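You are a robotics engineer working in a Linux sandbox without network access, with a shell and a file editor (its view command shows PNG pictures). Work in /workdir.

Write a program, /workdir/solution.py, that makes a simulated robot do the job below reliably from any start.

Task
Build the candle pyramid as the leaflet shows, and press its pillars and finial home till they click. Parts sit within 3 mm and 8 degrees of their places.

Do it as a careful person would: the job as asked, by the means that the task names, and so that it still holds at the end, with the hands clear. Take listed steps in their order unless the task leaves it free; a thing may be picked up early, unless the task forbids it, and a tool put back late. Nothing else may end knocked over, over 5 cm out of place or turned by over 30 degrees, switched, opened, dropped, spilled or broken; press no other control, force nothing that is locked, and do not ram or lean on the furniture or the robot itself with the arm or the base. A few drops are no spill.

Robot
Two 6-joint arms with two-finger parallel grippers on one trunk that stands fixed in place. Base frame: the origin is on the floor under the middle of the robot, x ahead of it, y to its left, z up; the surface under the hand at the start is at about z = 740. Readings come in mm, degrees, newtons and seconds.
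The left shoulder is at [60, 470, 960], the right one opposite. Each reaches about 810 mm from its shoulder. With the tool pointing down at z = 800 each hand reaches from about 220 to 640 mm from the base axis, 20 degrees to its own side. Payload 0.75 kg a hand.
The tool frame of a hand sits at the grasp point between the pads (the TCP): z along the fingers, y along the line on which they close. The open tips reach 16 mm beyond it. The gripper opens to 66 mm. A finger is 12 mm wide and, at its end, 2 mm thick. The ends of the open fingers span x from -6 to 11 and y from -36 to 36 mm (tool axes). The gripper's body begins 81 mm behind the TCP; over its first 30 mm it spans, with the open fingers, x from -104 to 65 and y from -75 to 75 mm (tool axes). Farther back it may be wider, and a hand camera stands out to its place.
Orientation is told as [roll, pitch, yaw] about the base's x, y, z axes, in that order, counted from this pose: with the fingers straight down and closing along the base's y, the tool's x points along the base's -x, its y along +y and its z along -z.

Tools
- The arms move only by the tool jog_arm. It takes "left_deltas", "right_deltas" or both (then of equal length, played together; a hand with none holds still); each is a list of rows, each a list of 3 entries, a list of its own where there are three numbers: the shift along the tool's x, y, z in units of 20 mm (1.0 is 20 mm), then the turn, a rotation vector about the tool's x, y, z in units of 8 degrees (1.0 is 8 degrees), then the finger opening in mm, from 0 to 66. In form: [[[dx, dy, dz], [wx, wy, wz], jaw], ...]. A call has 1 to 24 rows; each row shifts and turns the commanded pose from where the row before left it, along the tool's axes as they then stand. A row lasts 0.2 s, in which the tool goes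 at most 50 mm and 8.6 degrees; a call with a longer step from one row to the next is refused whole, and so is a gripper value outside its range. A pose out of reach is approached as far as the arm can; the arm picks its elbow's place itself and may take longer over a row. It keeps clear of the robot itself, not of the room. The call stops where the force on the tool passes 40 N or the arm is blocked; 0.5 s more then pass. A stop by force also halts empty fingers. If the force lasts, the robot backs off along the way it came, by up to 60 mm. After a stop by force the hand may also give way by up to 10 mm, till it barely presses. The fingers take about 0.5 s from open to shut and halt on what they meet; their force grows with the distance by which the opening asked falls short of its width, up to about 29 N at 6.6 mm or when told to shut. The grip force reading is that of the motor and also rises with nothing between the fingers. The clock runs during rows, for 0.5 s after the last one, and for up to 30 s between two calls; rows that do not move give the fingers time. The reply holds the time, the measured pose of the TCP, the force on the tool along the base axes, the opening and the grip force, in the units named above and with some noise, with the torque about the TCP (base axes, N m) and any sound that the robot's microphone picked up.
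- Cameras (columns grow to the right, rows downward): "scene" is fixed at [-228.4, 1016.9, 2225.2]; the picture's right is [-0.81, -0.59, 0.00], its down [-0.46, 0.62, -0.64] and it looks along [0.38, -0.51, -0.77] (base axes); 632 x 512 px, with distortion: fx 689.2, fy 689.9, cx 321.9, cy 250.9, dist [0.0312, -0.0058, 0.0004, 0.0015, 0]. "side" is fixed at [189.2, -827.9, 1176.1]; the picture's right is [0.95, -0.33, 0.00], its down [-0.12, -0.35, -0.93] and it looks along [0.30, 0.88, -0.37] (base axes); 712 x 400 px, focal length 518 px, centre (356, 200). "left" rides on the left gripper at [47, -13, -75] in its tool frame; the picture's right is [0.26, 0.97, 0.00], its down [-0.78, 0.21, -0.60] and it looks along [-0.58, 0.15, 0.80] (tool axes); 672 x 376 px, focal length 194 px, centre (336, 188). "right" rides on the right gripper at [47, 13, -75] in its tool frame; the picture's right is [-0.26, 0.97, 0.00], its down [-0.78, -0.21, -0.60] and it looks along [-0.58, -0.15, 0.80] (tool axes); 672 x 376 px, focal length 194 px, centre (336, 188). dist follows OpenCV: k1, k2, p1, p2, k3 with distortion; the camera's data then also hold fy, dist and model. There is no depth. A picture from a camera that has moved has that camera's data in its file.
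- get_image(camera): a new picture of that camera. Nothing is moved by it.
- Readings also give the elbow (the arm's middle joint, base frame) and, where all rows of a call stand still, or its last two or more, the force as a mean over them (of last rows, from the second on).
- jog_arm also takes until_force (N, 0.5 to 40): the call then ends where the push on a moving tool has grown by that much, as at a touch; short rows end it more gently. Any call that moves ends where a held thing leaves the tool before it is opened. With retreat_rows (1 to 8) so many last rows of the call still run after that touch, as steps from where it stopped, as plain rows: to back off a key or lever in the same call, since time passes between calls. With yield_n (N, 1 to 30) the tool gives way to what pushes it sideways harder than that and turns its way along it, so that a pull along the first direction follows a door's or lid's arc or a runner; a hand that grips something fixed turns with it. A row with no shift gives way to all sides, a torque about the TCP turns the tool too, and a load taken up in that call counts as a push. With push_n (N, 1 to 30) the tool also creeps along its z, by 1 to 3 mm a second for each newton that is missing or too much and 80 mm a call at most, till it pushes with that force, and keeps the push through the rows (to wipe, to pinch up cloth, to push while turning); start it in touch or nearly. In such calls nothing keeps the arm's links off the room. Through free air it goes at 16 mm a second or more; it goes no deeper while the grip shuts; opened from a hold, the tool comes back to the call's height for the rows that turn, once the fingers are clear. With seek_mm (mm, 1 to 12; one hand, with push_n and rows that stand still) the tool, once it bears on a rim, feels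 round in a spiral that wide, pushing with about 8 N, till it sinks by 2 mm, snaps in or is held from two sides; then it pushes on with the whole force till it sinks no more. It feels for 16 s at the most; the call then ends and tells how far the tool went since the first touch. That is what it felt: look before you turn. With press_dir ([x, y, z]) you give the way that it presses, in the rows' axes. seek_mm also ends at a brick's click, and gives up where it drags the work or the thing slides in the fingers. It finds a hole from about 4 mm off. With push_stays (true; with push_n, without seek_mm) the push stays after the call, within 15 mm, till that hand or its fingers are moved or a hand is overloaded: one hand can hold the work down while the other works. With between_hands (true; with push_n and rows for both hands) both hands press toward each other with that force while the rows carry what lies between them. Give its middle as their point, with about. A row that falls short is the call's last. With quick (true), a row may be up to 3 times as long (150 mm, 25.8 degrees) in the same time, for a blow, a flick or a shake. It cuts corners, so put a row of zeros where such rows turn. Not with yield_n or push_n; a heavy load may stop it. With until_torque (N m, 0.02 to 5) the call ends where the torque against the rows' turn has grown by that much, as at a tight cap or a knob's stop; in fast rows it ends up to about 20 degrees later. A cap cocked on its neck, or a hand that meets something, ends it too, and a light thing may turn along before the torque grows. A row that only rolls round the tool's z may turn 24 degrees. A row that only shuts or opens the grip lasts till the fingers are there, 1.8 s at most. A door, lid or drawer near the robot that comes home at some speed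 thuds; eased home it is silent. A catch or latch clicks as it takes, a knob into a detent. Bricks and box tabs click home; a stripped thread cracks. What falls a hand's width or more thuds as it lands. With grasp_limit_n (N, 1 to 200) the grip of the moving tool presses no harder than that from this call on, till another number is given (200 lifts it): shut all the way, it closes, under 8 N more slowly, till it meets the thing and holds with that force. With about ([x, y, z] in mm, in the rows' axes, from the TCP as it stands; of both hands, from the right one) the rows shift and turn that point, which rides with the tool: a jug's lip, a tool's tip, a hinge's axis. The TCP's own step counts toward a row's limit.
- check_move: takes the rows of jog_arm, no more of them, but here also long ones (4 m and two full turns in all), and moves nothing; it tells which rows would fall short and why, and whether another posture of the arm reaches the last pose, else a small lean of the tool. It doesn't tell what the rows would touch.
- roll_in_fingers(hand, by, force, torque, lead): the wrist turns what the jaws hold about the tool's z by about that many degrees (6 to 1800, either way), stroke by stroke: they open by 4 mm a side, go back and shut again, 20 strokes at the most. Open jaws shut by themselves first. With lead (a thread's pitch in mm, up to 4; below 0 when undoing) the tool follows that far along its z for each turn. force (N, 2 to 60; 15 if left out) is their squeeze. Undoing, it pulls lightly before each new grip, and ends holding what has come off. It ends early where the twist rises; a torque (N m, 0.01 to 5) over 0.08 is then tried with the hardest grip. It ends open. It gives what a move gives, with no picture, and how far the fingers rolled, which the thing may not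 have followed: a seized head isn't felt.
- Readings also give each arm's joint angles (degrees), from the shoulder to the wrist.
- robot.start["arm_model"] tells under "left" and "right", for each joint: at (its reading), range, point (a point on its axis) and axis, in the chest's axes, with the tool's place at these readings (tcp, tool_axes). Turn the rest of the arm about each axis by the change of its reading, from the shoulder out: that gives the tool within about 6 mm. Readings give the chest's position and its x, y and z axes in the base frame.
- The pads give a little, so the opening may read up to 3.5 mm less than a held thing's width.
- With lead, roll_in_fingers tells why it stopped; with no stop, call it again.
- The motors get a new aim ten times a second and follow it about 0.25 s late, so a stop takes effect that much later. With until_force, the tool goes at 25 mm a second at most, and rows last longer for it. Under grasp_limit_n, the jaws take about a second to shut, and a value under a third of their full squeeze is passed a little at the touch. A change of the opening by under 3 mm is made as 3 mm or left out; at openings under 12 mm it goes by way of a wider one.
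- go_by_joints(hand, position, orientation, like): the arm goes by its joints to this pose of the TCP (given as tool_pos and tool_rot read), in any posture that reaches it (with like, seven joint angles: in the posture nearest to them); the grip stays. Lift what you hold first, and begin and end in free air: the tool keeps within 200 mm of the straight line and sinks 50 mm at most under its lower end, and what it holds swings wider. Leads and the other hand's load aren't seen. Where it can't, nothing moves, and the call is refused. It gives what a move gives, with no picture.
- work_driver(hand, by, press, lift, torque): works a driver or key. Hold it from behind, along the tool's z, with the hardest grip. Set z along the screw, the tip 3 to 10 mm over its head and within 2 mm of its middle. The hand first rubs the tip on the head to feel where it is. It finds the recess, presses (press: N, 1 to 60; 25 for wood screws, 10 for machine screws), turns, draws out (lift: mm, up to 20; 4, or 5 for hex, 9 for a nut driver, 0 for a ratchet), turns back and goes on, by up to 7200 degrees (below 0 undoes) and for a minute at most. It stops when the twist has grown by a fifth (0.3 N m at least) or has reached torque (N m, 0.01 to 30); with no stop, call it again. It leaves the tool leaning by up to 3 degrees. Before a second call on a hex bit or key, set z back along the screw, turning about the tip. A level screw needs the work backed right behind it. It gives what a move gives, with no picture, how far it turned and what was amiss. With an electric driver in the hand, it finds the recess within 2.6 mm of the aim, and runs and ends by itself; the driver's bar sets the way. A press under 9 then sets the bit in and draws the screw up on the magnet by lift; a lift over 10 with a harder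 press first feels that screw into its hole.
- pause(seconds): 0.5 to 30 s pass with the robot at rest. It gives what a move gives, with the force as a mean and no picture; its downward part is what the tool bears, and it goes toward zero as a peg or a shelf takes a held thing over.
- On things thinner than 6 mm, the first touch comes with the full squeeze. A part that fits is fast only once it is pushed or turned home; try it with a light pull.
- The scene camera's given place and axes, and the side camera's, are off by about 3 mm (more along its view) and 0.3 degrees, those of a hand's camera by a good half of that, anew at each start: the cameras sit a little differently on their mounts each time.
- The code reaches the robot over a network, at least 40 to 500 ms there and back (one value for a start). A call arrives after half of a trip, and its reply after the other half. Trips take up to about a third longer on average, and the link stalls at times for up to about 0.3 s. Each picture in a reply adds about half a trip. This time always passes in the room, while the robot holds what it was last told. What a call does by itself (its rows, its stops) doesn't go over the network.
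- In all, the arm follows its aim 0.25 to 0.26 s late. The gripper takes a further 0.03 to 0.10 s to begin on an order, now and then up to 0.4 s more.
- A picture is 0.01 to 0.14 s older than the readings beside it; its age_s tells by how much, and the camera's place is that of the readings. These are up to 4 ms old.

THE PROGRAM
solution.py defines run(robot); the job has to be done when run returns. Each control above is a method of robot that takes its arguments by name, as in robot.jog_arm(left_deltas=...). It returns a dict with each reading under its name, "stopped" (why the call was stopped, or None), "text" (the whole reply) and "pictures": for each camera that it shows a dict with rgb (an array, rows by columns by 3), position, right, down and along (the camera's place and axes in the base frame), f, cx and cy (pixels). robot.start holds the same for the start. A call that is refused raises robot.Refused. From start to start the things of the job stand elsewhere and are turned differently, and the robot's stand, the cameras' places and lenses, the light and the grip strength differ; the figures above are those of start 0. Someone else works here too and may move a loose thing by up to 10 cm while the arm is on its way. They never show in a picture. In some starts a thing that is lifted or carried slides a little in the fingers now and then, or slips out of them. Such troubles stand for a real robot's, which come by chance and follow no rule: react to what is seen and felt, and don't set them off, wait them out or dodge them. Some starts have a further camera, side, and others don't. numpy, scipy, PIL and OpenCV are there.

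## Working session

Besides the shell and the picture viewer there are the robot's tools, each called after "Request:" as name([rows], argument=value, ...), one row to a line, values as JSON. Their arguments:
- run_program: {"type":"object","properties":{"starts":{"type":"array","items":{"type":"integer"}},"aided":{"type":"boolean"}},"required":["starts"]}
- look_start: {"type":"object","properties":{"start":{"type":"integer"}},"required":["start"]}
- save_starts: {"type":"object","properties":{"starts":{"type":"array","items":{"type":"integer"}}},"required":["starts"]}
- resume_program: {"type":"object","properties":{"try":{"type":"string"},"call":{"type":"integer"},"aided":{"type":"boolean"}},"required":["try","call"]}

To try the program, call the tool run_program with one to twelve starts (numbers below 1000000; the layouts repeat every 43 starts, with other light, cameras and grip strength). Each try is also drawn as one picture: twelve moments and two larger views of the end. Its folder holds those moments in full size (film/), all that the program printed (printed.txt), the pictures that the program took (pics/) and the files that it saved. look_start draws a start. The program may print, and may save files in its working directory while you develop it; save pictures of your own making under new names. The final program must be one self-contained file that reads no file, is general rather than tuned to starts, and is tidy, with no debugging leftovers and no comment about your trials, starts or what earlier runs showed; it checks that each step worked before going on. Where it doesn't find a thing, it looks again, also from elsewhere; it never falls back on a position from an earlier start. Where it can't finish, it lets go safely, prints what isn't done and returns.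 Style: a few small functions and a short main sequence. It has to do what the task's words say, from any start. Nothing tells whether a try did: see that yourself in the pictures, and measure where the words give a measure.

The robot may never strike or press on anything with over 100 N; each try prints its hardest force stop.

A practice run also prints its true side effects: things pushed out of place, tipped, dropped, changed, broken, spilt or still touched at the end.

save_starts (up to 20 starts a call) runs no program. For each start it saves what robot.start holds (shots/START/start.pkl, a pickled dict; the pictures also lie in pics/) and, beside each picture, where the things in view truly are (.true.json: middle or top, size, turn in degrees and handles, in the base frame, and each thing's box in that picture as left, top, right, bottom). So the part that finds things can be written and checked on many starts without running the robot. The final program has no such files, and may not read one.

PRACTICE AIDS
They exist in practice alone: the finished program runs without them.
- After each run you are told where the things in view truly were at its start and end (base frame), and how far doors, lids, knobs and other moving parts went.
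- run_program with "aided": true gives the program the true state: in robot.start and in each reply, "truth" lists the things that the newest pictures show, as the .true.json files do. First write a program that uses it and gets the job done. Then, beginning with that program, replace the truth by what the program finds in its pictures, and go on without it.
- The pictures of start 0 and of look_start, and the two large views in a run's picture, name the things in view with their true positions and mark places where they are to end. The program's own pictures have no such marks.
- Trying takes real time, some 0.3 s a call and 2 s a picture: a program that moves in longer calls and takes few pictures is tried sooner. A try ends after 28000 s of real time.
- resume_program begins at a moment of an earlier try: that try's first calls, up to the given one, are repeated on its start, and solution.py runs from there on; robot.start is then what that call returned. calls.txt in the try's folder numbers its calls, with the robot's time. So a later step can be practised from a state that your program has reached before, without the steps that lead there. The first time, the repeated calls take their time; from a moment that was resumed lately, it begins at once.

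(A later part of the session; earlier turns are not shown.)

Request:
run_program(starts=[3,9,14,18,35,12,309,318,321,305,330,326])

```text
start 3: the program ran to its end; ended at 466 s after 278 calls; force stops 0; side effects: none; picture: runs/018_start3/film.png
truly, at the start (base frame, mm): pyramid base middle [490.0, 29.0, 755.0], turned 85.0 degrees; turntable middle [332.0, -176.0, 769.0], turned -116.0 degrees; wooden fir middle [419.0, -202.0, 776.0], turned 175.0 degrees; toadstool middle [430.0, -322.0, 770.0], turned 31.0 degrees; snowman middle [373.0, -301.0, 774.0], turned -26.0 degrees; pyramid candle middle [494.0, -138.0, 782.0], turned -92.0 degrees; pyramid candle middle [492.0, -200.0, 782.0], turned -92.0 degrees; pyramid candle middle [490.0, -262.0, 782.0], turned -92.0 degrees; pyramid candle middle [488.0, -324.0, 782.0], turned -92.0 degrees; brass spindle middle [570.0, -331.0, 817.0], turned -92.0 degrees; yoke middle [523.0, 319.0, 761.0], turned -2.0 degrees; rotor hub middle [366.0, 329.0, 762.0], turned -145.0 degrees; vane middle [356.0, 452.0, 754.0], turned -17.0 degrees; vane middle [602.0, 247.0, 751.0], turned 63.0 degrees; vane middle [443.0, 427.0, 766.0], turned -92.0 degrees; vane middle [491.0, 425.0, 766.0], turned -92.0 degrees
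truly, at the end (base frame, mm): pyramid base middle [490.0, 29.0, 755.0], turned 85.0 degrees; turntable middle [332.0, -176.0, 769.0], turned -116.0 degrees; wooden fir middle [419.0, -202.0, 776.0], turned 175.0 degrees; toadstool middle [430.0, -322.0, 770.0], turned 31.0 degrees; snowman middle [373.0, -301.0, 774.0], turned -26.0 degrees; pyramid candle middle [494.0, -138.0, 782.0], turned -92.0 degrees; pyramid candle middle [492.0, -200.0, 782.0], turned -92.0 degrees; pyramid candle middle [490.0, -262.0, 782.0], turned -92.0 degrees; pyramid candle middle [488.0, -324.0, 782.0], turned -92.0 degrees; brass spindle middle [570.0, -331.0, 817.0], turned -92.0 degrees; yoke middle [522.0, 320.0, 761.0], turned -2.0 degrees; rotor hub middle [313.0, -35.0, 754.0], turned 180.0 degrees; vane middle [343.0, 17.0, 763.0], turned 60.0 degrees; vane middle [508.0, -437.0, 750.0], turned 6.0 degrees; vane middle [373.0, -36.0, 763.0], turned 0.0 degrees; vane middle [253.0, -35.0, 763.0], turned 180.0 degrees
ok 465.7

start 9: the program ran to its end; ended at 673 s after 359 calls; force stops 0; side effects: none; picture: runs/018_start9/film.png
truly, at the start (base frame, mm): pyramid base middle [553.0, 52.0, 755.0], turned 51.0 degrees; turntable middle [440.0, -175.0, 769.0], turned -92.0 degrees; wooden fir middle [391.0, -352.0, 776.0], turned -147.0 degrees; toadstool middle [511.0, -357.0, 770.0], turned -1.0 degrees; snowman middle [432.0, -276.0, 774.0], turned 78.0 degrees; pyramid candle middle [561.0, -144.0, 782.0], turned -92.0 degrees; pyramid candle middle [559.0, -206.0, 782.0], turned -92.0 degrees; pyramid candle middle [557.0, -268.0, 782.0], turned -92.0 degrees; pyramid candle middle [555.0, -330.0, 782.0], turned -92.0 degrees; brass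 spindle middle [637.0, -336.0, 817.0], turned -92.0 degrees; yoke middle [571.0, 315.0, 761.0], turned 8.0 degrees; rotor hub middle [383.0, 292.0, 762.0], turned -152.0 degrees; vane middle [378.0, 394.0, 766.0], turned -82.0 degrees; vane middle [425.0, 401.0, 766.0], turned -82.0 degrees; vane middle [473.0, 408.0, 766.0], turned -82.0 degrees; vane middle [520.0, 414.0, 766.0], turned -82.0 degrees
truly, at the end (base frame, mm): pyramid base middle [553.0, 52.0, 755.0], turned 51.0 degrees; turntable middle [440.0, -175.0, 769.0], turned -92.0 degrees; wooden fir middle [391.0, -352.0, 776.0], turned -147.0 degrees; toadstool middle [511.0, -357.0, 770.0], turned -1.0 degrees; snowman middle [432.0, -276.0, 774.0], turned 78.0 degrees; pyramid candle middle [561.0, -144.0, 782.0], turned -92.0 degrees; pyramid candle middle [559.0, -206.0, 782.0], turned -92.0 degrees; pyramid candle middle [557.0, -268.0, 782.0], turned -92.0 degrees; pyramid candle middle [555.0, -330.0, 782.0], turned -92.0 degrees; brass spindle middle [637.0, -336.0, 817.0], turned -92.0 degrees; yoke middle [569.0, 316.0, 761.0], turned 8.0 degrees; rotor hub middle [360.0, -45.0, 754.0], turned -107.0 degrees; vane middle [301.0, -59.0, 763.0], turned -167.0 degrees; vane middle [378.0, 12.0, 763.0], turned 73.0 degrees; vane middle [542.0, -453.0, 750.0], turned 3.0 degrees; vane middle [319.0, -1.0, 763.0], turned 133.0 degrees
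ok 672.7

start 14: the program ran to its end; ended at 259 s after 179 calls; force stops 0; side effects: none; picture: runs/018_start14/film.png
truly, at the start (base frame, mm): pyramid base middle [536.0, 42.0, 755.0], turned -86.0 degrees; turntable middle [390.0, -134.0, 769.0], turned -16.0 degrees; wooden fir middle [364.0, -362.0, 776.0], turned 67.0 degrees; toadstool middle [465.0, -323.0, 770.0], turned 133.0 degrees; snowman middle [480.0, -372.0, 766.0], turned 117.0 degrees; pyramid candle middle [528.0, -138.0, 782.0], turned -90.0 degrees; pyramid candle middle [528.0, -200.0, 782.0], turned -90.0 degrees; pyramid candle middle [528.0, -262.0, 782.0], turned -90.0 degrees; pyramid candle middle [528.0, -324.0, 782.0], turned -90.0 degrees; brass spindle middle [610.0, -328.0, 817.0], turned -90.0 degrees; yoke middle [585.0, 328.0, 761.0], turned -5.0 degrees; rotor hub middle [427.0, 349.0, 762.0], turned -128.0 degrees; vane middle [414.0, 449.0, 766.0], turned -95.0 degrees; vane middle [462.0, 444.0, 766.0], turned -95.0 degrees; vane middle [510.0, 440.0, 766.0], turned -95.0 degrees; vane middle [558.0, 436.0, 766.0], turned -95.0 degrees
truly, at the end (base frame, mm): pyramid base middle [536.0, 42.0, 755.0], turned -86.0 degrees; turntable middle [390.0, -134.0, 769.0], turned -16.0 degrees; wooden fir middle [364.0, -362.0, 776.0], turned 67.0 degrees; toadstool middle [465.0, -323.0, 770.0], turned 133.0 degrees; snowman middle [480.0, -372.0, 766.0], turned 117.0 degrees; pyramid candle middle [528.0, -138.0, 782.0], turned -90.0 degrees; pyramid candle middle [528.0, -200.0, 782.0], turned -90.0 degrees; pyramid candle middle [528.0, -262.0, 782.0], turned -90.0 degrees; pyramid candle middle [528.0, -324.0, 782.0], turned -90.0 degrees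; brass spindle middle [610.0, -328.0, 817.0], turned -90.0 degrees; yoke middle [584.0, 329.0, 761.0], turned -4.0 degrees; rotor hub middle [351.0, -3.0, 754.0], turned -165.0 degrees; vane middle [383.0, 204.0, 750.0], turned -42.0 degrees; vane middle [540.0, 400.0, 758.0], turned -7.0 degrees; vane middle [367.0, 55.0, 763.0], turned 75.0 degrees; vane middle [393.0, -46.0, 763.0], turned -45.0 degrees
ok 259.1

start 18: the program ran to its end; ended at 529 s after 320 calls; force stops 0; side effects: pyramid vane on the floor; picture: runs/018_start18/film.png
truly, at the start (base frame, mm): pyramid base middle [551.0, -45.0, 755.0], turned -81.0 degrees; turntable middle [395.0, -259.0, 769.0], turned -49.0 degrees; wooden fir middle [367.0, -409.0, 776.0], turned -123.0 degrees; toadstool middle [429.0, -405.0, 770.0], turned -61.0 degrees; snowman middle [413.0, -531.0, 751.0], turned 0.0 degrees; pyramid candle middle [539.0, -244.0, 782.0], turned -89.0 degrees; pyramid candle middle [541.0, -306.0, 782.0], turned -89.0 degrees; pyramid candle middle [542.0, -368.0, 782.0], turned -89.0 degrees; pyramid candle middle [544.0, -430.0, 782.0], turned -89.0 degrees; brass spindle middle [626.0, -431.0, 817.0], turned -89.0 degrees; yoke middle [576.0, 214.0, 761.0], turned 2.0 degrees; rotor hub middle [374.0, 172.0, 762.0], turned -175.0 degrees; vane middle [342.0, 264.0, 750.0], turned -98.0 degrees; vane middle [440.0, 314.0, 766.0], turned -88.0 degrees; vane middle [488.0, 316.0, 766.0], turned -88.0 degrees; vane middle [536.0, 317.0, 766.0], turned -88.0 degrees
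truly, at the end (base frame, mm): pyramid base middle [551.0, -45.0, 755.0], turned -81.0 degrees; turntable middle [395.0, -259.0, 769.0], turned -49.0 degrees; wooden fir middle [367.0, -409.0, 776.0], turned -123.0 degrees; toadstool middle [429.0, -405.0, 770.0], turned -61.0 degrees; snowman middle [413.0, -531.0, 751.0], turned 0.0 degrees; pyramid candle middle [539.0, -244.0, 782.0], turned -89.0 degrees; pyramid candle middle [541.0, -306.0, 782.0], turned -89.0 degrees; pyramid candle middle [542.0, -368.0, 782.0], turned -89.0 degrees; pyramid candle middle [544.0, -430.0, 782.0], turned -89.0 degrees; brass spindle middle [626.0, -431.0, 817.0], turned -89.0 degrees; yoke middle [576.0, 214.0, 761.0], turned 2.0 degrees; rotor hub middle [357.0, 39.0, 754.0], turned 166.0 degrees; vane middle [299.0, 54.0, 763.0], turned 166.0 degrees; vane middle [399.0, 82.0, 763.0], turned 46.0 degrees; vane middle [416.0, 24.0, 763.0], turned -14.0 degrees; vane middle [316.0, -4.0, 763.0], turned -134.0 degrees
ok 528.4

start 35: the program ran to its end; ended at 522 s after 324 calls; force stops 1, the hardest at 46 N; side effects: none; picture: runs/018_start35/film.png
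truly, at the start (base frame, mm): pyramid base middle [504.0, 100.0, 755.0], turned -172.0 degrees; turntable middle [336.0, -120.0, 769.0], turned 144.0 degrees; wooden fir middle [327.0, -282.0, 776.0], turned 111.0 degrees; toadstool middle [440.0, -288.0, 770.0], turned 30.0 degrees; snowman middle [408.0, -213.0, 774.0], turned 136.0 degrees; pyramid candle middle [480.0, -99.0, 782.0], turned -88.0 degrees; pyramid candle middle [482.0, -161.0, 782.0], turned -88.0 degrees; pyramid candle middle [483.0, -223.0, 782.0], turned -88.0 degrees; pyramid candle middle [485.0, -285.0, 782.0], turned -88.0 degrees; brass spindle middle [568.0, -287.0, 817.0], turned -88.0 degrees; yoke middle [520.0, 365.0, 761.0], turned 0.0 degrees; rotor hub middle [372.0, 280.0, 762.0], turned 10.0 degrees; vane middle [346.0, 441.0, 751.0], turned -17.0 degrees; vane middle [305.0, 356.0, 752.0], turned -98.0 degrees; vane middle [386.0, 531.0, 759.0], turned -162.0 degrees; vane middle [484.0, 470.0, 766.0], turned -90.0 degrees
truly, at the end (base frame, mm): pyramid base middle [504.0, 100.0, 755.0], turned -172.0 degrees; turntable middle [336.0, -120.0, 769.0], turned 144.0 degrees; wooden fir middle [327.0, -282.0, 776.0], turned 111.0 degrees; toadstool middle [440.0, -288.0, 770.0], turned 30.0 degrees; snowman middle [408.0, -213.0, 774.0], turned 136.0 degrees; pyramid candle middle [480.0, -99.0, 782.0], turned -88.0 degrees; pyramid candle middle [482.0, -161.0, 782.0], turned -88.0 degrees; pyramid candle middle [483.0, -223.0, 782.0], turned -88.0 degrees; pyramid candle middle [485.0, -285.0, 782.0], turned -88.0 degrees; brass spindle middle [568.0, -287.0, 817.0], turned -88.0 degrees; yoke middle [520.0, 365.0, 761.0], turned 0.0 degrees; rotor hub middle [321.0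, 34.0, 754.0], turned -35.0 degrees; vane middle [272.0, 68.0, 763.0], turned 145.0 degrees; vane middle [511.0, -383.0, 750.0], turned 6.0 degrees; vane middle [327.0, 94.0, 763.0], turned 85.0 degrees; vane middle [376.0, 60.0, 763.0], turned 25.0 degrees
ok 522.2

start 12: the program ran to its end; ended at 573 s after 335 calls; force stops 0; side effects: none; picture: runs/018_start12/film.png
truly, at the start (base frame, mm): pyramid base middle [495.0, 41.0, 755.0], turned -95.0 degrees; turntable middle [361.0, -169.0, 769.0], turned -171.0 degrees; wooden fir middle [324.0, -300.0, 776.0], turned 33.0 degrees; toadstool middle [371.0, -420.0, 770.0], turned -123.0 degrees; snowman middle [397.0, -295.0, 774.0], turned 13.0 degrees; pyramid candle middle [505.0, -208.0, 782.0], turned -92.0 degrees; pyramid candle middle [502.0, -270.0, 782.0], turned -92.0 degrees; pyramid candle middle [500.0, -332.0, 782.0], turned -92.0 degrees; pyramid candle middle [498.0, -394.0, 782.0], turned -92.0 degrees; brass spindle middle [580.0, -401.0, 817.0], turned -92.0 degrees; yoke middle [527.0, 285.0, 761.0], turned -3.0 degrees; rotor hub middle [333.0, 217.0, 762.0], turned -72.0 degrees; vane middle [325.0, 294.0, 754.0], turned -6.0 degrees; vane middle [400.0, 396.0, 766.0], turned -93.0 degrees; vane middle [448.0, 394.0, 766.0], turned -93.0 degrees; vane middle [496.0, 391.0, 766.0], turned -93.0 degrees
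truly, at the end (base frame, mm): pyramid base middle [495.0, 41.0, 755.0], turned -95.0 degrees; turntable middle [361.0, -169.0, 769.0], turned -171.0 degrees; wooden fir middle [324.0, -300.0, 776.0], turned 33.0 degrees; toadstool middle [371.0, -420.0, 770.0], turned -123.0 degrees; snowman middle [397.0, -295.0, 774.0], turned 13.0 degrees; pyramid candle middle [505.0, -208.0, 782.0], turned -92.0 degrees; pyramid candle middle [502.0, -270.0, 782.0], turned -92.0 degrees; pyramid candle middle [500.0, -332.0, 782.0], turned -92.0 degrees; pyramid candle middle [498.0, -394.0, 782.0], turned -92.0 degrees; brass spindle middle [580.0, -401.0, 817.0], turned -92.0 degrees; yoke middle [528.0, 284.0, 761.0], turned -3.0 degrees; rotor hub middle [323.0, 158.0, 754.0], turned -74.0 degrees; vane middle [307.0, 216.0, 763.0], turned 106.0 degrees; vane middle [282.0, 115.0, 763.0], turned -134.0 degrees; vane middle [340.0, 100.0, 763.0], turned -74.0 degrees; vane middle [365.0, 201.0, 763.0], turned 46.0 degrees
ok 573.0

start 309: the program ran to its end; ended at 801 s after 546 calls; force stops 1, the hardest at 47 N; side effects: none; picture: runs/018_start309/film.png
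truly, at the start (base frame, mm): pyramid base middle [489.0, -25.0, 755.0], turned -166.0 degrees; turntable middle [344.0, -238.0, 769.0], turned 2.0 degrees; wooden fir middle [532.0, -302.0, 776.0], turned -4.0 degrees; toadstool middle [439.0, -473.0, 762.0], turned -62.0 degrees; snowman middle [370.0, -369.0, 774.0], turned -71.0 degrees; pyramid candle middle [495.0, -240.0, 782.0], turned -90.0 degrees; pyramid candle middle [495.0, -302.0, 782.0], turned -90.0 degrees; pyramid candle middle [495.0, -364.0, 782.0], turned -90.0 degrees; pyramid candle middle [495.0, -426.0, 782.0], turned -90.0 degrees; brass spindle middle [577.0, -430.0, 817.0], turned -90.0 degrees; yoke middle [520.0, 229.0, 761.0], turned 7.0 degrees; rotor hub middle [329.0, 170.0, 762.0], turned -63.0 degrees; vane middle [328.0, 312.0, 766.0], turned -83.0 degrees; vane middle [376.0, 318.0, 766.0], turned -83.0 degrees; vane middle [424.0, 323.0, 766.0], turned -83.0 degrees; vane middle [471.0, 329.0, 766.0], turned -83.0 degrees
truly, at the end (base frame, mm): pyramid base middle [353.0, -10.0, 755.0], turned 161.0 degrees; turntable middle [353.0, -10.0, 777.0], turned 90.0 degrees; wooden fir middle [532.0, -302.0, 776.0], turned -4.0 degrees; toadstool middle [439.0, -473.0, 762.0], turned -62.0 degrees; snowman middle [370.0, -369.0, 774.0], turned -71.0 degrees; pyramid candle middle [495.0, -240.0, 782.0], turned -90.0 degrees; pyramid candle middle [495.0, -302.0, 782.0], turned -90.0 degrees; pyramid candle middle [495.0, -364.0, 782.0], turned -90.0 degrees; pyramid candle middle [495.0, -426.0, 782.0], turned -90.0 degrees; brass spindle middle [353.0, -11.0, 846.0], turned -26.0 degrees; yoke middle [353.0, -11.0, 875.0], turned -19.0 degrees; rotor hub middle [352.0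, -11.0, 914.0], turned -48.0 degrees; vane middle [312.0, 33.0, 923.0], turned 132.0 degrees; vane middle [370.0, 46.0, 924.0], turned 72.0 degrees; vane middle [411.0, 1.0, 924.0], turned 12.0 degrees; vane middle [392.0, -56.0, 923.0], turned -48.0 degrees
ok 800.6

start 318: the program ran to its end; ended at 782 s after 483 calls; force stops 0; side effects: none; picture: runs/018_start318/film.png
truly, at the start (base frame, mm): pyramid base middle [566.0, -17.0, 755.0], turned -3.0 degrees; turntable middle [412.0, -310.0, 769.0], turned -81.0 degrees; wooden fir middle [393.0, -414.0, 776.0], turned -81.0 degrees; toadstool middle [455.0, -385.0, 770.0], turned 123.0 degrees; snowman middle [498.0, -433.0, 774.0], turned 13.0 degrees; pyramid candle middle [526.0, -257.0, 782.0], turned -81.0 degrees; pyramid candle middle [535.0, -319.0, 782.0], turned -81.0 degrees; pyramid candle middle [544.0, -380.0, 782.0], turned -81.0 degrees; pyramid candle middle [554.0, -441.0, 782.0], turned -81.0 degrees; brass spindle middle [636.0, -432.0, 817.0], turned -81.0 degrees; yoke middle [574.0, 235.0, 761.0], turned 6.0 degrees; rotor hub middle [400.0, 140.0, 762.0], turned 70.0 degrees; vane middle [384.0, 321.0, 766.0], turned -84.0 degrees; vane middle [432.0, 326.0, 766.0], turned -84.0 degrees; vane middle [479.0, 331.0, 766.0], turned -84.0 degrees; vane middle [527.0, 336.0, 766.0], turned -84.0 degrees
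truly, at the end (base frame, mm): pyramid base middle [414.0, -22.0, 755.0], turned -48.0 degrees; turntable middle [415.0, -22.0, 777.0], turned 3.0 degrees; wooden fir middle [393.0, -415.0, 776.0], turned -81.0 degrees; toadstool middle [455.0, -385.0, 770.0], turned 123.0 degrees; snowman middle [498.0, -433.0, 774.0], turned 13.0 degrees; pyramid candle middle [526.0, -258.0, 782.0], turned -81.0 degrees; pyramid candle middle [535.0, -319.0, 782.0], turned -81.0 degrees; pyramid candle middle [544.0, -380.0, 782.0], turned -81.0 degrees; pyramid candle middle [554.0, -442.0, 782.0], turned -81.0 degrees; brass spindle middle [414.0, -21.0, 846.0], turned 0.0 degrees; yoke middle [414.0, -21.0, 875.0], turned -48.0 degrees; rotor hub middle [414.0, -21.0, 914.0], turned 109.0 degrees; vane middle [380.0, -187.0, 750.0], turned 3.0 degrees; vane middle [374.0, -66.0, 923.0], turned -131.0 degrees; vane middle [355.0, -9.0, 923.0], turned 169.0 degrees; vane middle [394.0, 36.0, 922.0], turned 109.0 degrees
ok 781.6

start 321: the program ran to its end; ended at 601 s after 396 calls; force stops 1, the hardest at 42 N; side effects: none; picture: runs/018_start321/film.png
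truly, at the start (base frame, mm): pyramid base middle [535.0, 42.0, 755.0], turned -92.0 degrees; turntable middle [437.0, -178.0, 769.0], turned 134.0 degrees; wooden fir middle [377.0, -311.0, 776.0], turned 17.0 degrees; toadstool middle [451.0, -361.0, 770.0], turned 48.0 degrees; snowman middle [416.0, -270.0, 774.0], turned -2.0 degrees; pyramid candle middle [538.0, -144.0, 782.0], turned -95.0 degrees; pyramid candle middle [533.0, -206.0, 782.0], turned -95.0 degrees; pyramid candle middle [527.0, -268.0, 782.0], turned -95.0 degrees; pyramid candle middle [522.0, -329.0, 782.0], turned -95.0 degrees; brass spindle middle [604.0, -340.0, 817.0], turned -95.0 degrees; yoke middle [582.0, 284.0, 761.0], turned -3.0 degrees; rotor hub middle [366.0, 295.0, 760.0], turned -160.0 degrees; vane middle [408.0, 399.0, 766.0], turned -93.0 degrees; vane middle [456.0, 397.0, 766.0], turned -93.0 degrees; vane middle [503.0, 394.0, 766.0], turned -93.0 degrees; vane middle [551.0, 391.0, 766.0], turned -93.0 degrees
truly, at the end (base frame, mm): pyramid base middle [417.0, 39.0, 755.0], turned -71.0 degrees; turntable middle [417.0, 39.0, 777.0], turned 161.0 degrees; wooden fir middle [377.0, -311.0, 776.0], turned 17.0 degrees; toadstool middle [451.0, -361.0, 770.0], turned 48.0 degrees; snowman middle [416.0, -270.0, 774.0], turned -2.0 degrees; pyramid candle middle [538.0, -144.0, 782.0], turned -95.0 degrees; pyramid candle middle [533.0, -206.0, 782.0], turned -95.0 degrees; pyramid candle middle [527.0, -268.0, 782.0], turned -95.0 degrees; pyramid candle middle [522.0, -329.0, 782.0], turned -95.0 degrees; brass spindle middle [417.0, 38.0, 846.0], turned -50.0 degrees; yoke middle [417.0, 38.0, 875.0], turned -71.0 degrees; rotor hub middle [418.0, 38.0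, 914.0], turned -62.0 degrees; vane middle [450.0, 89.0, 923.0], turned 58.0 degrees; vane middle [446.0, -16.0, 922.0], turned -62.0 degrees; vane middle [459.0, 365.0, 758.0], turned -5.0 degrees; vane middle [554.0, 391.0, 766.0], turned -93.0 degrees
ok 601.0

start 305: the program ran to its end; ended at 740 s after 450 calls; force stops 1, the hardest at 58 N; side effects: none; picture: runs/018_start305/film.png
truly, at the start (base frame, mm): pyramid base middle [486.0, 120.0, 755.0], turned -105.0 degrees; turntable middle [325.0, -98.0, 769.0], turned 134.0 degrees; wooden fir middle [305.0, -213.0, 768.0], turned 100.0 degrees; toadstool middle [366.0, -250.0, 770.0], turned -161.0 degrees; snowman middle [518.0, -325.0, 766.0], turned 130.0 degrees; pyramid candle middle [495.0, -90.0, 782.0], turned -90.0 degrees; pyramid candle middle [495.0, -152.0, 782.0], turned -90.0 degrees; pyramid candle middle [495.0, -214.0, 782.0], turned -90.0 degrees; pyramid candle middle [495.0, -276.0, 782.0], turned -90.0 degrees; brass spindle middle [577.0, -280.0, 817.0], turned -90.0 degrees; yoke middle [522.0, 375.0, 761.0], turned 0.0 degrees; rotor hub middle [334.0, 328.0, 762.0], turned 75.0 degrees; vane middle [305.0, 487.0, 752.0], turned -98.0 degrees; vane middle [391.0, 481.0, 766.0], turned -90.0 degrees; vane middle [439.0, 481.0, 766.0], turned -90.0 degrees; vane middle [487.0, 480.0, 766.0], turned -90.0 degrees
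truly, at the end (base frame, mm): pyramid base middle [356.0, 82.0, 755.0], turned -41.0 degrees; turntable middle [356.0, 82.0, 777.0], turned -162.0 degrees; wooden fir middle [305.0, -213.0, 768.0], turned 100.0 degrees; toadstool middle [366.0, -250.0, 770.0], turned -161.0 degrees; snowman middle [518.0, -325.0, 766.0], turned 130.0 degrees; pyramid candle middle [495.0, -90.0, 782.0], turned -90.0 degrees; pyramid candle middle [495.0, -152.0, 782.0], turned -90.0 degrees; pyramid candle middle [495.0, -214.0, 782.0], turned -90.0 degrees; pyramid candle middle [495.0, -276.0, 782.0], turned -90.0 degrees; brass spindle middle [356.0, 82.0, 846.0], turned -50.0 degrees; yoke middle [356.0, 82.0, 875.0], turned -41.0 degrees; rotor hub middle [356.0, 81.0, 914.0], turned 54.0 degrees; vane middle [307.0, -98.0, 753.0], turned -83.0 degrees; vane middle [297.0, 88.0, 923.0], turned 174.0 degrees; vane middle [416.0, 74.0, 923.0], turned -6.0 degrees; vane middle [392.0, 129.0, 924.0], turned 54.0 degrees
ok 739.8

start 330: the program ran to its end; ended at 908 s after 512 calls; force stops 1, the hardest at 48 N; side effects: pyramid vane on the floor; picture: runs/018_start330/film.png
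truly, at the start (base frame, mm): pyramid base middle [549.0, 117.0, 755.0], turned -87.0 degrees; turntable middle [356.0, -166.0, 761.0], turned 48.0 degrees; wooden fir middle [391.0, -302.0, 776.0], turned 16.0 degrees; toadstool middle [598.0, -221.0, 770.0], turned -7.0 degrees; snowman middle [476.0, -273.0, 774.0], turned -110.0 degrees; pyramid candle middle [560.0, -93.0, 782.0], turned -89.0 degrees; pyramid candle middle [561.0, -155.0, 782.0], turned -89.0 degrees; pyramid candle middle [562.0, -217.0, 782.0], turned -89.0 degrees; pyramid candle middle [563.0, -279.0, 782.0], turned -89.0 degrees; brass spindle middle [645.0, -282.0, 817.0], turned -89.0 degrees; yoke middle [571.0, 359.0, 761.0], turned -3.0 degrees; rotor hub middle [374.0, 364.0, 762.0], turned -71.0 degrees; vane middle [376.0, 528.0, 751.0], turned -122.0 degrees; vane middle [444.0, 470.0, 766.0], turned -93.0 degrees; vane middle [492.0, 468.0, 766.0], turned -93.0 degrees; vane middle [540.0, 465.0, 766.0], turned -93.0 degrees
truly, at the end (base frame, mm): pyramid base middle [417.0, 56.0, 755.0], turned -50.0 degrees; turntable middle [417.0, 56.0, 777.0], turned -1.0 degrees; wooden fir middle [391.0, -302.0, 776.0], turned 16.0 degrees; toadstool middle [598.0, -221.0, 770.0], turned -7.0 degrees; snowman middle [476.0, -273.0, 774.0], turned -110.0 degrees; pyramid candle middle [560.0, -93.0, 782.0], turned -89.0 degrees; pyramid candle middle [561.0, -155.0, 782.0], turned -89.0 degrees; pyramid candle middle [562.0, -217.0, 782.0], turned -89.0 degrees; pyramid candle middle [563.0, -279.0, 782.0], turned -89.0 degrees; brass spindle middle [417.0, 55.0, 846.0], turned -50.0 degrees; yoke middle [417.0, 55.0, 875.0], turned -50.0 degrees; rotor hub middle [417.0, 55.0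, 914.0], turned 180.0 degrees; vane middle [308.0, -188.0, 13.0], turned -160.0 degrees; vane middle [447.0, 2.0, 923.0], turned -60.0 degrees; vane middle [478.0, 54.0, 923.0], turned 0.0 degrees; vane middle [357.0, 55.0, 923.0], turned 180.0 degrees
ok 908.3

start 326: the program ran to its end; ended at 702 s after 495 calls; force stops 1, the hardest at 40 N; side effects: none; picture: runs/018_start326/film.png
truly, at the start (base frame, mm): pyramid base middle [557.0, 40.0, 755.0], turned 100.0 degrees; turntable middle [406.0, -159.0, 769.0], turned 60.0 degrees; wooden fir middle [370.0, -373.0, 768.0], turned -162.0 degrees; toadstool middle [443.0, -272.0, 770.0], turned -96.0 degrees; snowman middle [420.0, -345.0, 774.0], turned -167.0 degrees; pyramid candle middle [545.0, -140.0, 782.0], turned -90.0 degrees; pyramid candle middle [545.0, -202.0, 782.0], turned -90.0 degrees; pyramid candle middle [545.0, -264.0, 782.0], turned -90.0 degrees; pyramid candle middle [545.0, -326.0, 782.0], turned -90.0 degrees; brass spindle middle [627.0, -330.0, 817.0], turned -90.0 degrees; yoke middle [578.0, 322.0, 761.0], turned 0.0 degrees; rotor hub middle [433.0, 220.0, 760.0], turned 119.0 degrees; vane middle [397.0, 425.0, 766.0], turned -89.0 degrees; vane middle [445.0, 426.0, 766.0], turned -90.0 degrees; vane middle [493.0, 426.0, 766.0], turned -90.0 degrees; vane middle [541.0, 426.0, 766.0], turned -89.0 degrees
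truly, at the end (base frame, mm): pyramid base middle [411.0, 47.0, 755.0], turned 142.0 degrees; turntable middle [411.0, 47.0, 777.0], turned 115.0 degrees; wooden fir middle [370.0, -373.0, 768.0], turned -162.0 degrees; toadstool middle [443.0, -272.0, 770.0], turned -96.0 degrees; snowman middle [420.0, -345.0, 774.0], turned -167.0 degrees; pyramid candle middle [545.0, -140.0, 782.0], turned -90.0 degrees; pyramid candle middle [545.0, -202.0, 782.0], turned -90.0 degrees; pyramid candle middle [545.0, -264.0, 782.0], turned -90.0 degrees; pyramid candle middle [545.0, -326.0, 782.0], turned -90.0 degrees; brass spindle middle [411.0, 47.0, 846.0], turned -48.0 degrees; yoke middle [411.0, 47.0, 875.0], turned -38.0 degrees; rotor hub middle [412.0, 47.0, 914.0], turned 156.0 degrees; vane middle [461.0, 82.0, 923.0], turned 36.0 degrees; vane middle [467.0, 22.0, 923.0], turned -24.0 degrees; vane middle [406.0, 106.0, 923.0], turned 96.0 degrees; vane middle [364.0, 11.0, 923.0], turned -144.0 degrees
ok 701.9
```

```bash
cd /workdir/runs; for s in 3 9 14 18 35 12 309 318 321 305 330 326; do echo "== $s"; grep -E "STEP|TROUBLE|END|Error|rotor|onward|INSPECT" 018_start$s/out.txt | awk '/STEP vane 1/{f=1} f||/TROUBLE/{print}' | sed -E 's/\(.*//; s/STEP //' | cut -c1-70 | tr '\n' ';' | sed 's/  */ /g' | cut -c1-1500; echo; done
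```

```text
== 3
[41 63 206] vane 1;[43 71 230] TROUBLE vane 1 it lies the other way round;[43 71 230] vane 1;[45 77 249] TROUBLE vane 1 it lies the other way round;[45 77 249] vane 1;[66 108 365] vane 2;[86 137 482] vane 3;[110 173 618] vane 4;[134 207 757] vane 5;[158 242 899] vane 6;[166 254 948] onward right 0.09 ;[180 275 1040] onward left 1.6 ;[194 302 1142] onward right 3.26 ;[212 337 1273] TROUBLE vane 6 it has shifted in the fingers;[213 343 1291] vane 6;[220 356 1337] TROUBLE vane 6 it didn't stay where it was put;[224 364 1360] vane 6;[226 367 1370] TROUBLE vane 6 it isn't where it was;[228 370 1380] vane 6;[236 386 1426] onward left 3.19 ;[248 404 1503] onward right 2.87 ;[266 440 1644] TROUBLE vane 6 it has shifted in the fingers;[267 446 1666] vane 6;[274 459 1720] TROUBLE vane 6 it didn't stay where it was put;[278 466 1746] vane 6;[278 466 1746] END vane 6;

== 9
[40 64 215] vane 1;[49 82 269] onward right 1.45 ;[67 119 405] TROUBLE vane 1 it has shifted in the fingers;[68 124 421] vane 1;[75 137 466] TROUBLE vane 1 it didn't stay where it was put;[81 148 507] vane 1;[89 161 553] onward left 1.66 ;[114 199 698] vane 2;[135 232 840] vane 3;[156 270 994] vane 4;[179 310 1158] TROUBLE vane 4 it doesn't sit right;[179 310 1158] vane 4;[198 351 1298] TROUBLE vane 4 it has shifted in the fingers;[199 356 1322] vane 4;[206 369 1368] TROUBLE vane 4 it didn't stay where it was put;[210 376 1390] vane 4;[212 380 1404] TROUBLE vane 4 it isn't where it was;[216 388 1424] vane 4;[237 421 1554] vane 5;[241 432 1584] TROUBLE vane 5 it isn't where it was;[245 440 1606] vane 5;[247 448 1632] TROUBLE vane 5 it isn't where it was;[251 456 1656] vane 5;[257 472 1704] TROUBLE vane 5 the grip missed;[259 476 1720] vane 5;[268 494 1789] onward right 0.03 ;[281 516 1875] onward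 left 5.41 ;[328 594 2204] vane 6;[331 605 2234] TROUBLE vane 6 it isn't where it was;[335 612 2255] vane 6;[337 616 2264] TROUBLE vane 6 it isn't where it was;[341 624 2288] vane 6;[343 631 2310] TROUBLE vane 6 it isn't where it was;[347 639 2334] vane 6;[349 647 2358] TROUBLE vane 6 it isn't where it was;[353 657 2387] vane 6;[355 665 2410] TROUBLE vane 6 it isn't where it was;[359 673 2435] vane 6;[359 673 2435] END vane 6;

== 14
[41 57 187] vane 1;[75 97 348] vane 2;[97 130 495] vane 3;[119 165 636] vane 4;[139 195 746] TROUBLE vane 4 it has shifted in the fingers;[140 200 768] vane 4;[147 209 811] TROUBLE vane 4 it didn't stay where it was put;[151 214 828] vane 4;[153 217 838] TROUBLE vane 4 it isn't where it was;[157 223 857] vane 4;[167 237 915] TROUBLE vane 4 it has shifted in the fingers;[168 242 930] vane 4;[175 253 978] TROUBLE vane 4 it didn't stay where it was put;[179 259 999] vane 4;[179 259 999] END vane 4;

== 18
[40 60 212] vane 1;[63 90 323] vane 2;[84 118 438] vane 3;[92 130 477] onward right 2.98 ;[103 153 574] TROUBLE vane 3 the grip missed;[106 158 590] vane 3;[106 158 590] onward right 3.11 ;[136 210 795] vane 4;[161 246 932] vane 5;[185 277 1064] vane 6;[194 293 1120] onward right 0.03 ;[207 313 1197] onward left 5.21 ;[211 330 1257] TROUBLE vane 6 it slipped out of the fingers;[220 349 1315] vane 6;[320 528 1842] END vane 6;

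== 35
[40 59 201] vane 1;[63 89 314] vane 2;[84 118 426] vane 3;[111 157 599] vane 4;[120 178 662] onward right 0.72 ;[135 199 753] onward left 2.58 ;[138 209 783] TROUBLE vane 4 it slipped out of the fingers;[147 227 837] vane 4;[155 237 881] onward right 3.4 ;[184 287 1084] vane 5;[193 305 1137] onward right 0.28 ;[208 325 1215] onward left 2.51 ;[244 382 1437] vane 6;[250 394 1470] TROUBLE vane 6 stopped in row 2 ;[252 396 1479] vane 6;[261 407 1518] onward right 11.31 ;[261 407 1518] TROUBLE vane 6 the hands can't meet;[262 409 1523] vane 6;[269 421 1576] vane 6;[277 433 1624] onward right 4.03 ;[309 496 1949] TROUBLE vane 6 its place has moved;[310 498 1961] vane 6;[318 513 2024] vane 6;[322 519 2046] TROUBLE vane 6 out of reach;[324 522 2056] vane 6;[324 522 2056] END vane 6;

== 12
[40 58 204] vane 1;[62 88 317] vane 2;[83 118 433] vane 3;[104 148 555] vane 4;[125 174 650] vane 5;[133 189 693] TROUBLE vane 5 the grip missed;[135 192 703] vane 5;[143 208 762] onward right 0.76 ;[156 228 838] onward left 3.35 ;[183 277 1046] vane 6;[192 299 1115] onward right inf None;[192 299 1115] TROUBLE vane 6 the hands can't meet;[193 304 1130] vane 6;[200 316 1177] vane 6;[208 332 1234] onward right 1.6 ;[220 350 1302] onward left 4.27 ;[253 412 1527] finial 1;[270 442 1638] finial 1;[285 463 1712] TROUBLE finial 1 it has shifted in the fingers;[286 466 1728] finial 1;[293 489 1829] finial 1;[307 505 1889] TROUBLE finial 1 it has shifted in the fingers;[308 508 1899] finial 1;[315 529 1995] finial 1;[327 543 2053] TROUBLE finial 1 it has shifted in the fingers;[328 548 2072] finial 1;[335 573 2184] finial 1;[335 573 2184] END finial 1;

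== 309
[36 56 185] TROUBLE the base it didn't stay where it was put;[274 380 1494] vane 1;[302 414 1647] vane 2;[317 435 1737] TROUBLE vane 2 it has shifted in the fingers;[318 439 1752] vane 2;[325 452 1803] vane 2;[346 479 1927] vane 3;[376 518 2102] vane 4;[379 526 2126] TROUBLE vane 4 it isn't where it was;[381 529 2136] vane 4;[405 559 2258] vane 5;[408 568 2288] TROUBLE vane 5 stopped in row 6 ;[410 570 2298] vane 5;[415 581 2336] TROUBLE vane 5 it isn't where it was;[419 588 2355] vane 5;[427 605 2414] onward right 3.71 ;[455 653 2641] vane 6;[462 667 2687] TROUBLE vane 6 the grip missed;[464 670 2701] vane 6;[464 670 2702] rotor -30 2.7427113019974705;[475 687 2776] vane 6;[475 687 2777] rotor -30 3.156101468287597;[485 703 2868] vane 6;[507 736 3015] finial 1;[525 769 3113] finial 1;[546 801 3270] the click of finial 1; log; if time.time;TimeoutError;

== 318
[27 43 138] TROUBLE the base out of reach;[230 345 1317] vane 1;[258 383 1468] vane 2;[281 416 1623] vane 3;[296 438 1724] TROUBLE vane 3 it didn't stay where it was put;[300 445 1746] vane 3;[302 448 1756] TROUBLE vane 3 it isn't where it was;[304 453 1768] vane 3;[336 494 1964] vane 4;[336 494 1965] rotor 30 3.917626532029963;[348 514 2063] vane 4;[369 549 2215] vane 5;[369 549 2216] rotor 60 3.0889923141816578;[374 562 2260] TROUBLE vane 5 it isn't where it was;[378 569 2282] vane 5;[378 569 2283] rotor 60 5.56755089316828;[388 586 2367] vane 5;[412 623 2524] vane 6;[412 623 2525] rotor 120 3.546798456614475;[424 647 2648] vane 6;[428 659 2686] TROUBLE vane 6 it isn't where it was;[432 664 2702] vane 6;[434 670 2721] TROUBLE vane 6 it lies the other way round;[434 670 2721] vane 6;[442 682 2770] onward right 4.43 ;[455 711 2909] TROUBLE vane 6 no free way;[456 724 2954] vane 6;[463 740 3027] TROUBLE vane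 6 it didn't stay where it was put;[467 748 3048] vane 6;[469 752 3060] TROUBLE vane 6 it isn't where it was;[473 760 3080] vane 6;[473 760 3082] rotor -120 3.1754168362376642;[483 782 3197] vane 6; log; if time.time;TimeoutError;

== 321
[38 66 212] TROUBLE turntable 1 it isn't where it was;[236 346 1309] vane 1;[263 383 1466] vane 2;[288 418 1610] TROUBLE vane 2 it doesn't sit right;[288 418 1610] vane 2;[312 455 1790] vane 3;[318 468 1828] TROUBLE vane 3 the grip missed;[320 471 1838] vane 3;[334 490 1920] TROUBLE vane 3 it has shifted in the fingers;[335 494 1936] vane 3;[342 507 1994] TROUBLE vane 3 it didn't stay where it was put;[348 517 2024] vane 3;[353 527 2058] TROUBLE vane 3 stopped in row 8 ;[355 530 2069] vane 3;[369 550 2159] TROUBLE vane 3 it has shifted in the fingers;[370 554 2173] vane 3;[378 570 2245] TROUBLE vane 3 it didn't stay where it was put;[382 577 2267] vane 3;[384 581 2282] TROUBLE vane 3 it isn't where it was;[386 585 2294] vane 3;[392 594 2323] TROUBLE vane 3 the grip missed;[394 597 2335] vane 3;[394 597 2335] END vane 3;

== 305
[255 350 1335] vane 1;[275 379 1438] vane 2;[299 411 1575] vane 3;[320 442 1713] vane 4;[344 475 1850] vane 5;[353 496 1917] onward right 0.78 ;[367 518 2006] onward left 3.07 ;[398 577 2278] vane 6;[403 591 2323] TROUBLE vane 6 stopped in row 2 ;[405 593 2330] vane 6;[415 609 2384] onward right 0.23 ;[427 627 2462] TROUBLE vane 6 it slipped out of the fingers;[436 646 2523] vane 6;[436 646 2535] TROUBLE vane 6 no grip would do;[438 663 2584] vane 6;[438 663 2599] TROUBLE vane 6 no grip would do;[440 680 2648] vane 6;[440 680 2662] TROUBLE vane 6 no grip would do;[442 695 2706] vane 6;[442 695 2720] TROUBLE vane 6 no grip would do;[444 710 2762] vane 6;[444 710 2774] TROUBLE vane 6 no grip would do;[446 723 2814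] vane 6;[446 723 2824] TROUBLE vane 6 no grip would do;[448 735 2863] vane 6;[448 735 2863] END vane 6;

== 330
[190 305 1151] TROUBLE hub 1 the spindle isn't where it was;[205 325 1231] vane 1;[211 339 1270] TROUBLE vane 1 the grip missed;[213 342 1283] vane 1;[236 374 1406] vane 2;[259 409 1558] vane 3;[281 444 1719] vane 4;[303 477 1850] vane 5;[344 543 2156] vane 6;[354 569 2241] onward right 0.63 ;[366 593 2351] TROUBLE vane 6 it slipped out of the fingers;[375 613 2407] vane 6;[382 634 2476] TROUBLE vane 6 stopped in row 2 ;[384 636 2483] vane 6;[392 655 2556] onward left 0.96 ;[406 677 2661] TROUBLE vane 6 it slipped out of the fingers;[415 697 2730] vane 6;[510 892 3401] END vane 6;

== 326
[253 332 1333] vane 1;[278 366 1454] vane 2;[300 395 1586] vane 3;[322 425 1709] vane 4;[343 452 1826] vane 5;[364 478 1940] vane 6;[374 496 2002] onward right 1.6 ;[387 517 2096] onward left 3.81 ;[416 564 2301] finial 1;[431 606 2445] TROUBLE finial 1 stopped in row 1 ;[433 608 2453] finial 1;[448 630 2538] finial 1;[471 663 2667] the click of finial 1;[493 697 2792] INSPECT [;[493 697 2792] END ;
```

```bash
cat /tmp/lg; cat /tmp/st3.py; cd /tmp; python3 st3.py 018 2>&1 | tail -30 | cut -c1-260
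```

```text
#!/bin/bash
# lg run start from to [extra filter]
awk -v a=$3 -v b=$4 '{n=substr($1,2)+0; if(n>=a&&n<=b) print}' /workdir/runs/$1_start$2/out.txt | grep -v "None stops so far: [0-9]*$${5:+\\|$5}" | sed 's/^\[\([0-9]*\) [0-9]* [0-9]*\]/\1/;s/  */ /g;s/\[ /[/g;s/ \]/]/g;s/\(0\.[0-9][0-9]\)[0-9]*/\1/g' | cut -c1-${W:-170}
import sys,re,glob,numpy as np,collections
run=sys.argv[1];np.set_printoptions(precision=1,suppress=True,linewidth=200)
def vecs(l): return [np.array(x.split(),float) for x in re.findall(r'\[([-\d\. e+]+)\]',l.split(']',1)[1])]
R=collections.defaultdict(list)
for f in sorted(glob.glob(f'/workdir/runs/{run}_start*/out.txt')):
    s=f.split('start')[1].split('/')[0];cur=None
    for l in open(f):
        if not l.startswith('['): continue
        w=l.split(']',1)[1].split();n=l[1:].split()[0]
        if not w: continue
        if w[0]=='PLAN': cur=dict(kind=w[1],s=s,n=n,held=[],blocks=[],last=None,side=w[2])
        elif cur is None: continue
        elif w[0]=='held': cur['held'].append(vecs(l)[0])
        elif w[0]=='at': cur['last']=vecs(l)
        elif w[0]=='BLOCKED': cur['blocks'].append(float(w[-1]))
        elif w[0]=='SITS' and cur['last'] is not None:
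            cur['sits']=vecs(l)[0];R[cur['kind']].append(cur);cur=None
for k,L in R.items():
    if len(sys.argv)>2 and k not in sys.argv[2]: continue
    z=np.array([c['last'][1][2]-2.5 for c in L]);F=np.array([c['last'][2][2] for c in L])
    H1=np.array([c['held'][0] for c in L]);H=np.array([np.sum(c['held'][1:4],0) for c in L])
    print(f'{k:10s} n{len(L)} bottom {z.mean():.1f}+-{z.std():.1f} F {F.mean():.1f} first',H1.mean(0),'sd',H1.std(0),'later',H.mean(0),'sd',H.std(0),'blocked',sum(len(c['blocks'])>0 for c in L),'h',np.round([c['blocks'][0] for c in L if c['blocks']],1))
    if len(sys.argv)>2:
        for c in L: print('  ',c['s'],c['n'],c['side'],'z %.1f F %.1f'%(c['last'][1][2]-2.5,c['last'][2][2]),c['held'][0],np.sum(c['held'][1:4],0),c['blocks'],c['sits'])
vane       n58 bottom 0.2+-0.8 F 7.5 first [ 0.1  0.   0.3 -0.2  0.2  0.1] sd [0.5 0.2 0.6 0.4 1.1 0.4] later [ 0.   0.   0.2  0.1 -0.2 -0.1] sd [0.5 0.3 0.6 0.4 1.8 0.5] blocked 9 h [ 0.4 -0.6 -0.5 -1.3 -0.2  0.1 -0.7 -3.1  0.5]
turntable  n6 bottom -0.2+-0.4 F 6.7 first [-0.2 -0.1 -0.1  0.1 -0.4  0.1] sd [0.5 0.1 0.1 0.1 0.4 0.6] later [-0.  -0.   0.1  0.  -0.1 -0. ] sd [0.1 0.  0.  0.1 0.1 0.1] blocked 1 h [-1.3]
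pillar     n12 bottom 1.4+-0.2 F 5.4 first [-0.8 -0.1  0.4  0.1 -1.1 -0.1] sd [0.3 0.2 0.1 0.2 0.4 0.1] later [-0. -0.  0. -0. -0. -0.] sd [0.  0.  0.  0.2 0.1 0.5] blocked 4 h [-0.3  0.9  0.1  0.3]
yoke       n6 bottom 0.8+-1.3 F 8.5 first [-0.4 -0.2 -0.4 -0.7 -0.3  0.7] sd [0.3 0.  0.2 0.5 0.4 0.3] later [ 0.   0.1  0.3 -1.   0.2  0.3] sd [0.1 0.1 0.2 0.6 0.2 0.3] blocked 3 h [-1.1 -0.5  0. ]
spindle    n6 bottom 0.8+-0.3 F 8.7 first [-1.  -0.   0.6 -0.  -1.  -0. ] sd [0.8 0.3 0.5 0.2 0.8 0.1] later [-0.2  0.1  0.1 -0.1 -0.2 -0. ] sd [0.4 0.2 0.3 0.1 0.4 0.3] blocked 3 h [0.8 0.6 1.1]
hub        n6 bottom 1.6+-0.8 F 8.9 first [-0.2  0.1 -0.2  0.1  0.2  0.1] sd [0.4 0.  0.2 0.2 0.4 0.2] later [ 0.6  0.   1.4  0.1 -0.3  0.1] sd [1.5 0.  2.9 0.1 0.3 0.3] blocked 1 h [0.8]
finial     n2 bottom 2.1+-0.8 F 7.2 first [-0.2  0.1 -0.  -0.2 -0.5  0. ] sd [0.2 0.1 0.  0.3 0.6 0.1] later [-0.  -0.   0.   0.1 -0.1  0. ] sd [0.  0.  0.  0.  0.2 0. ] blocked 0 h []
```

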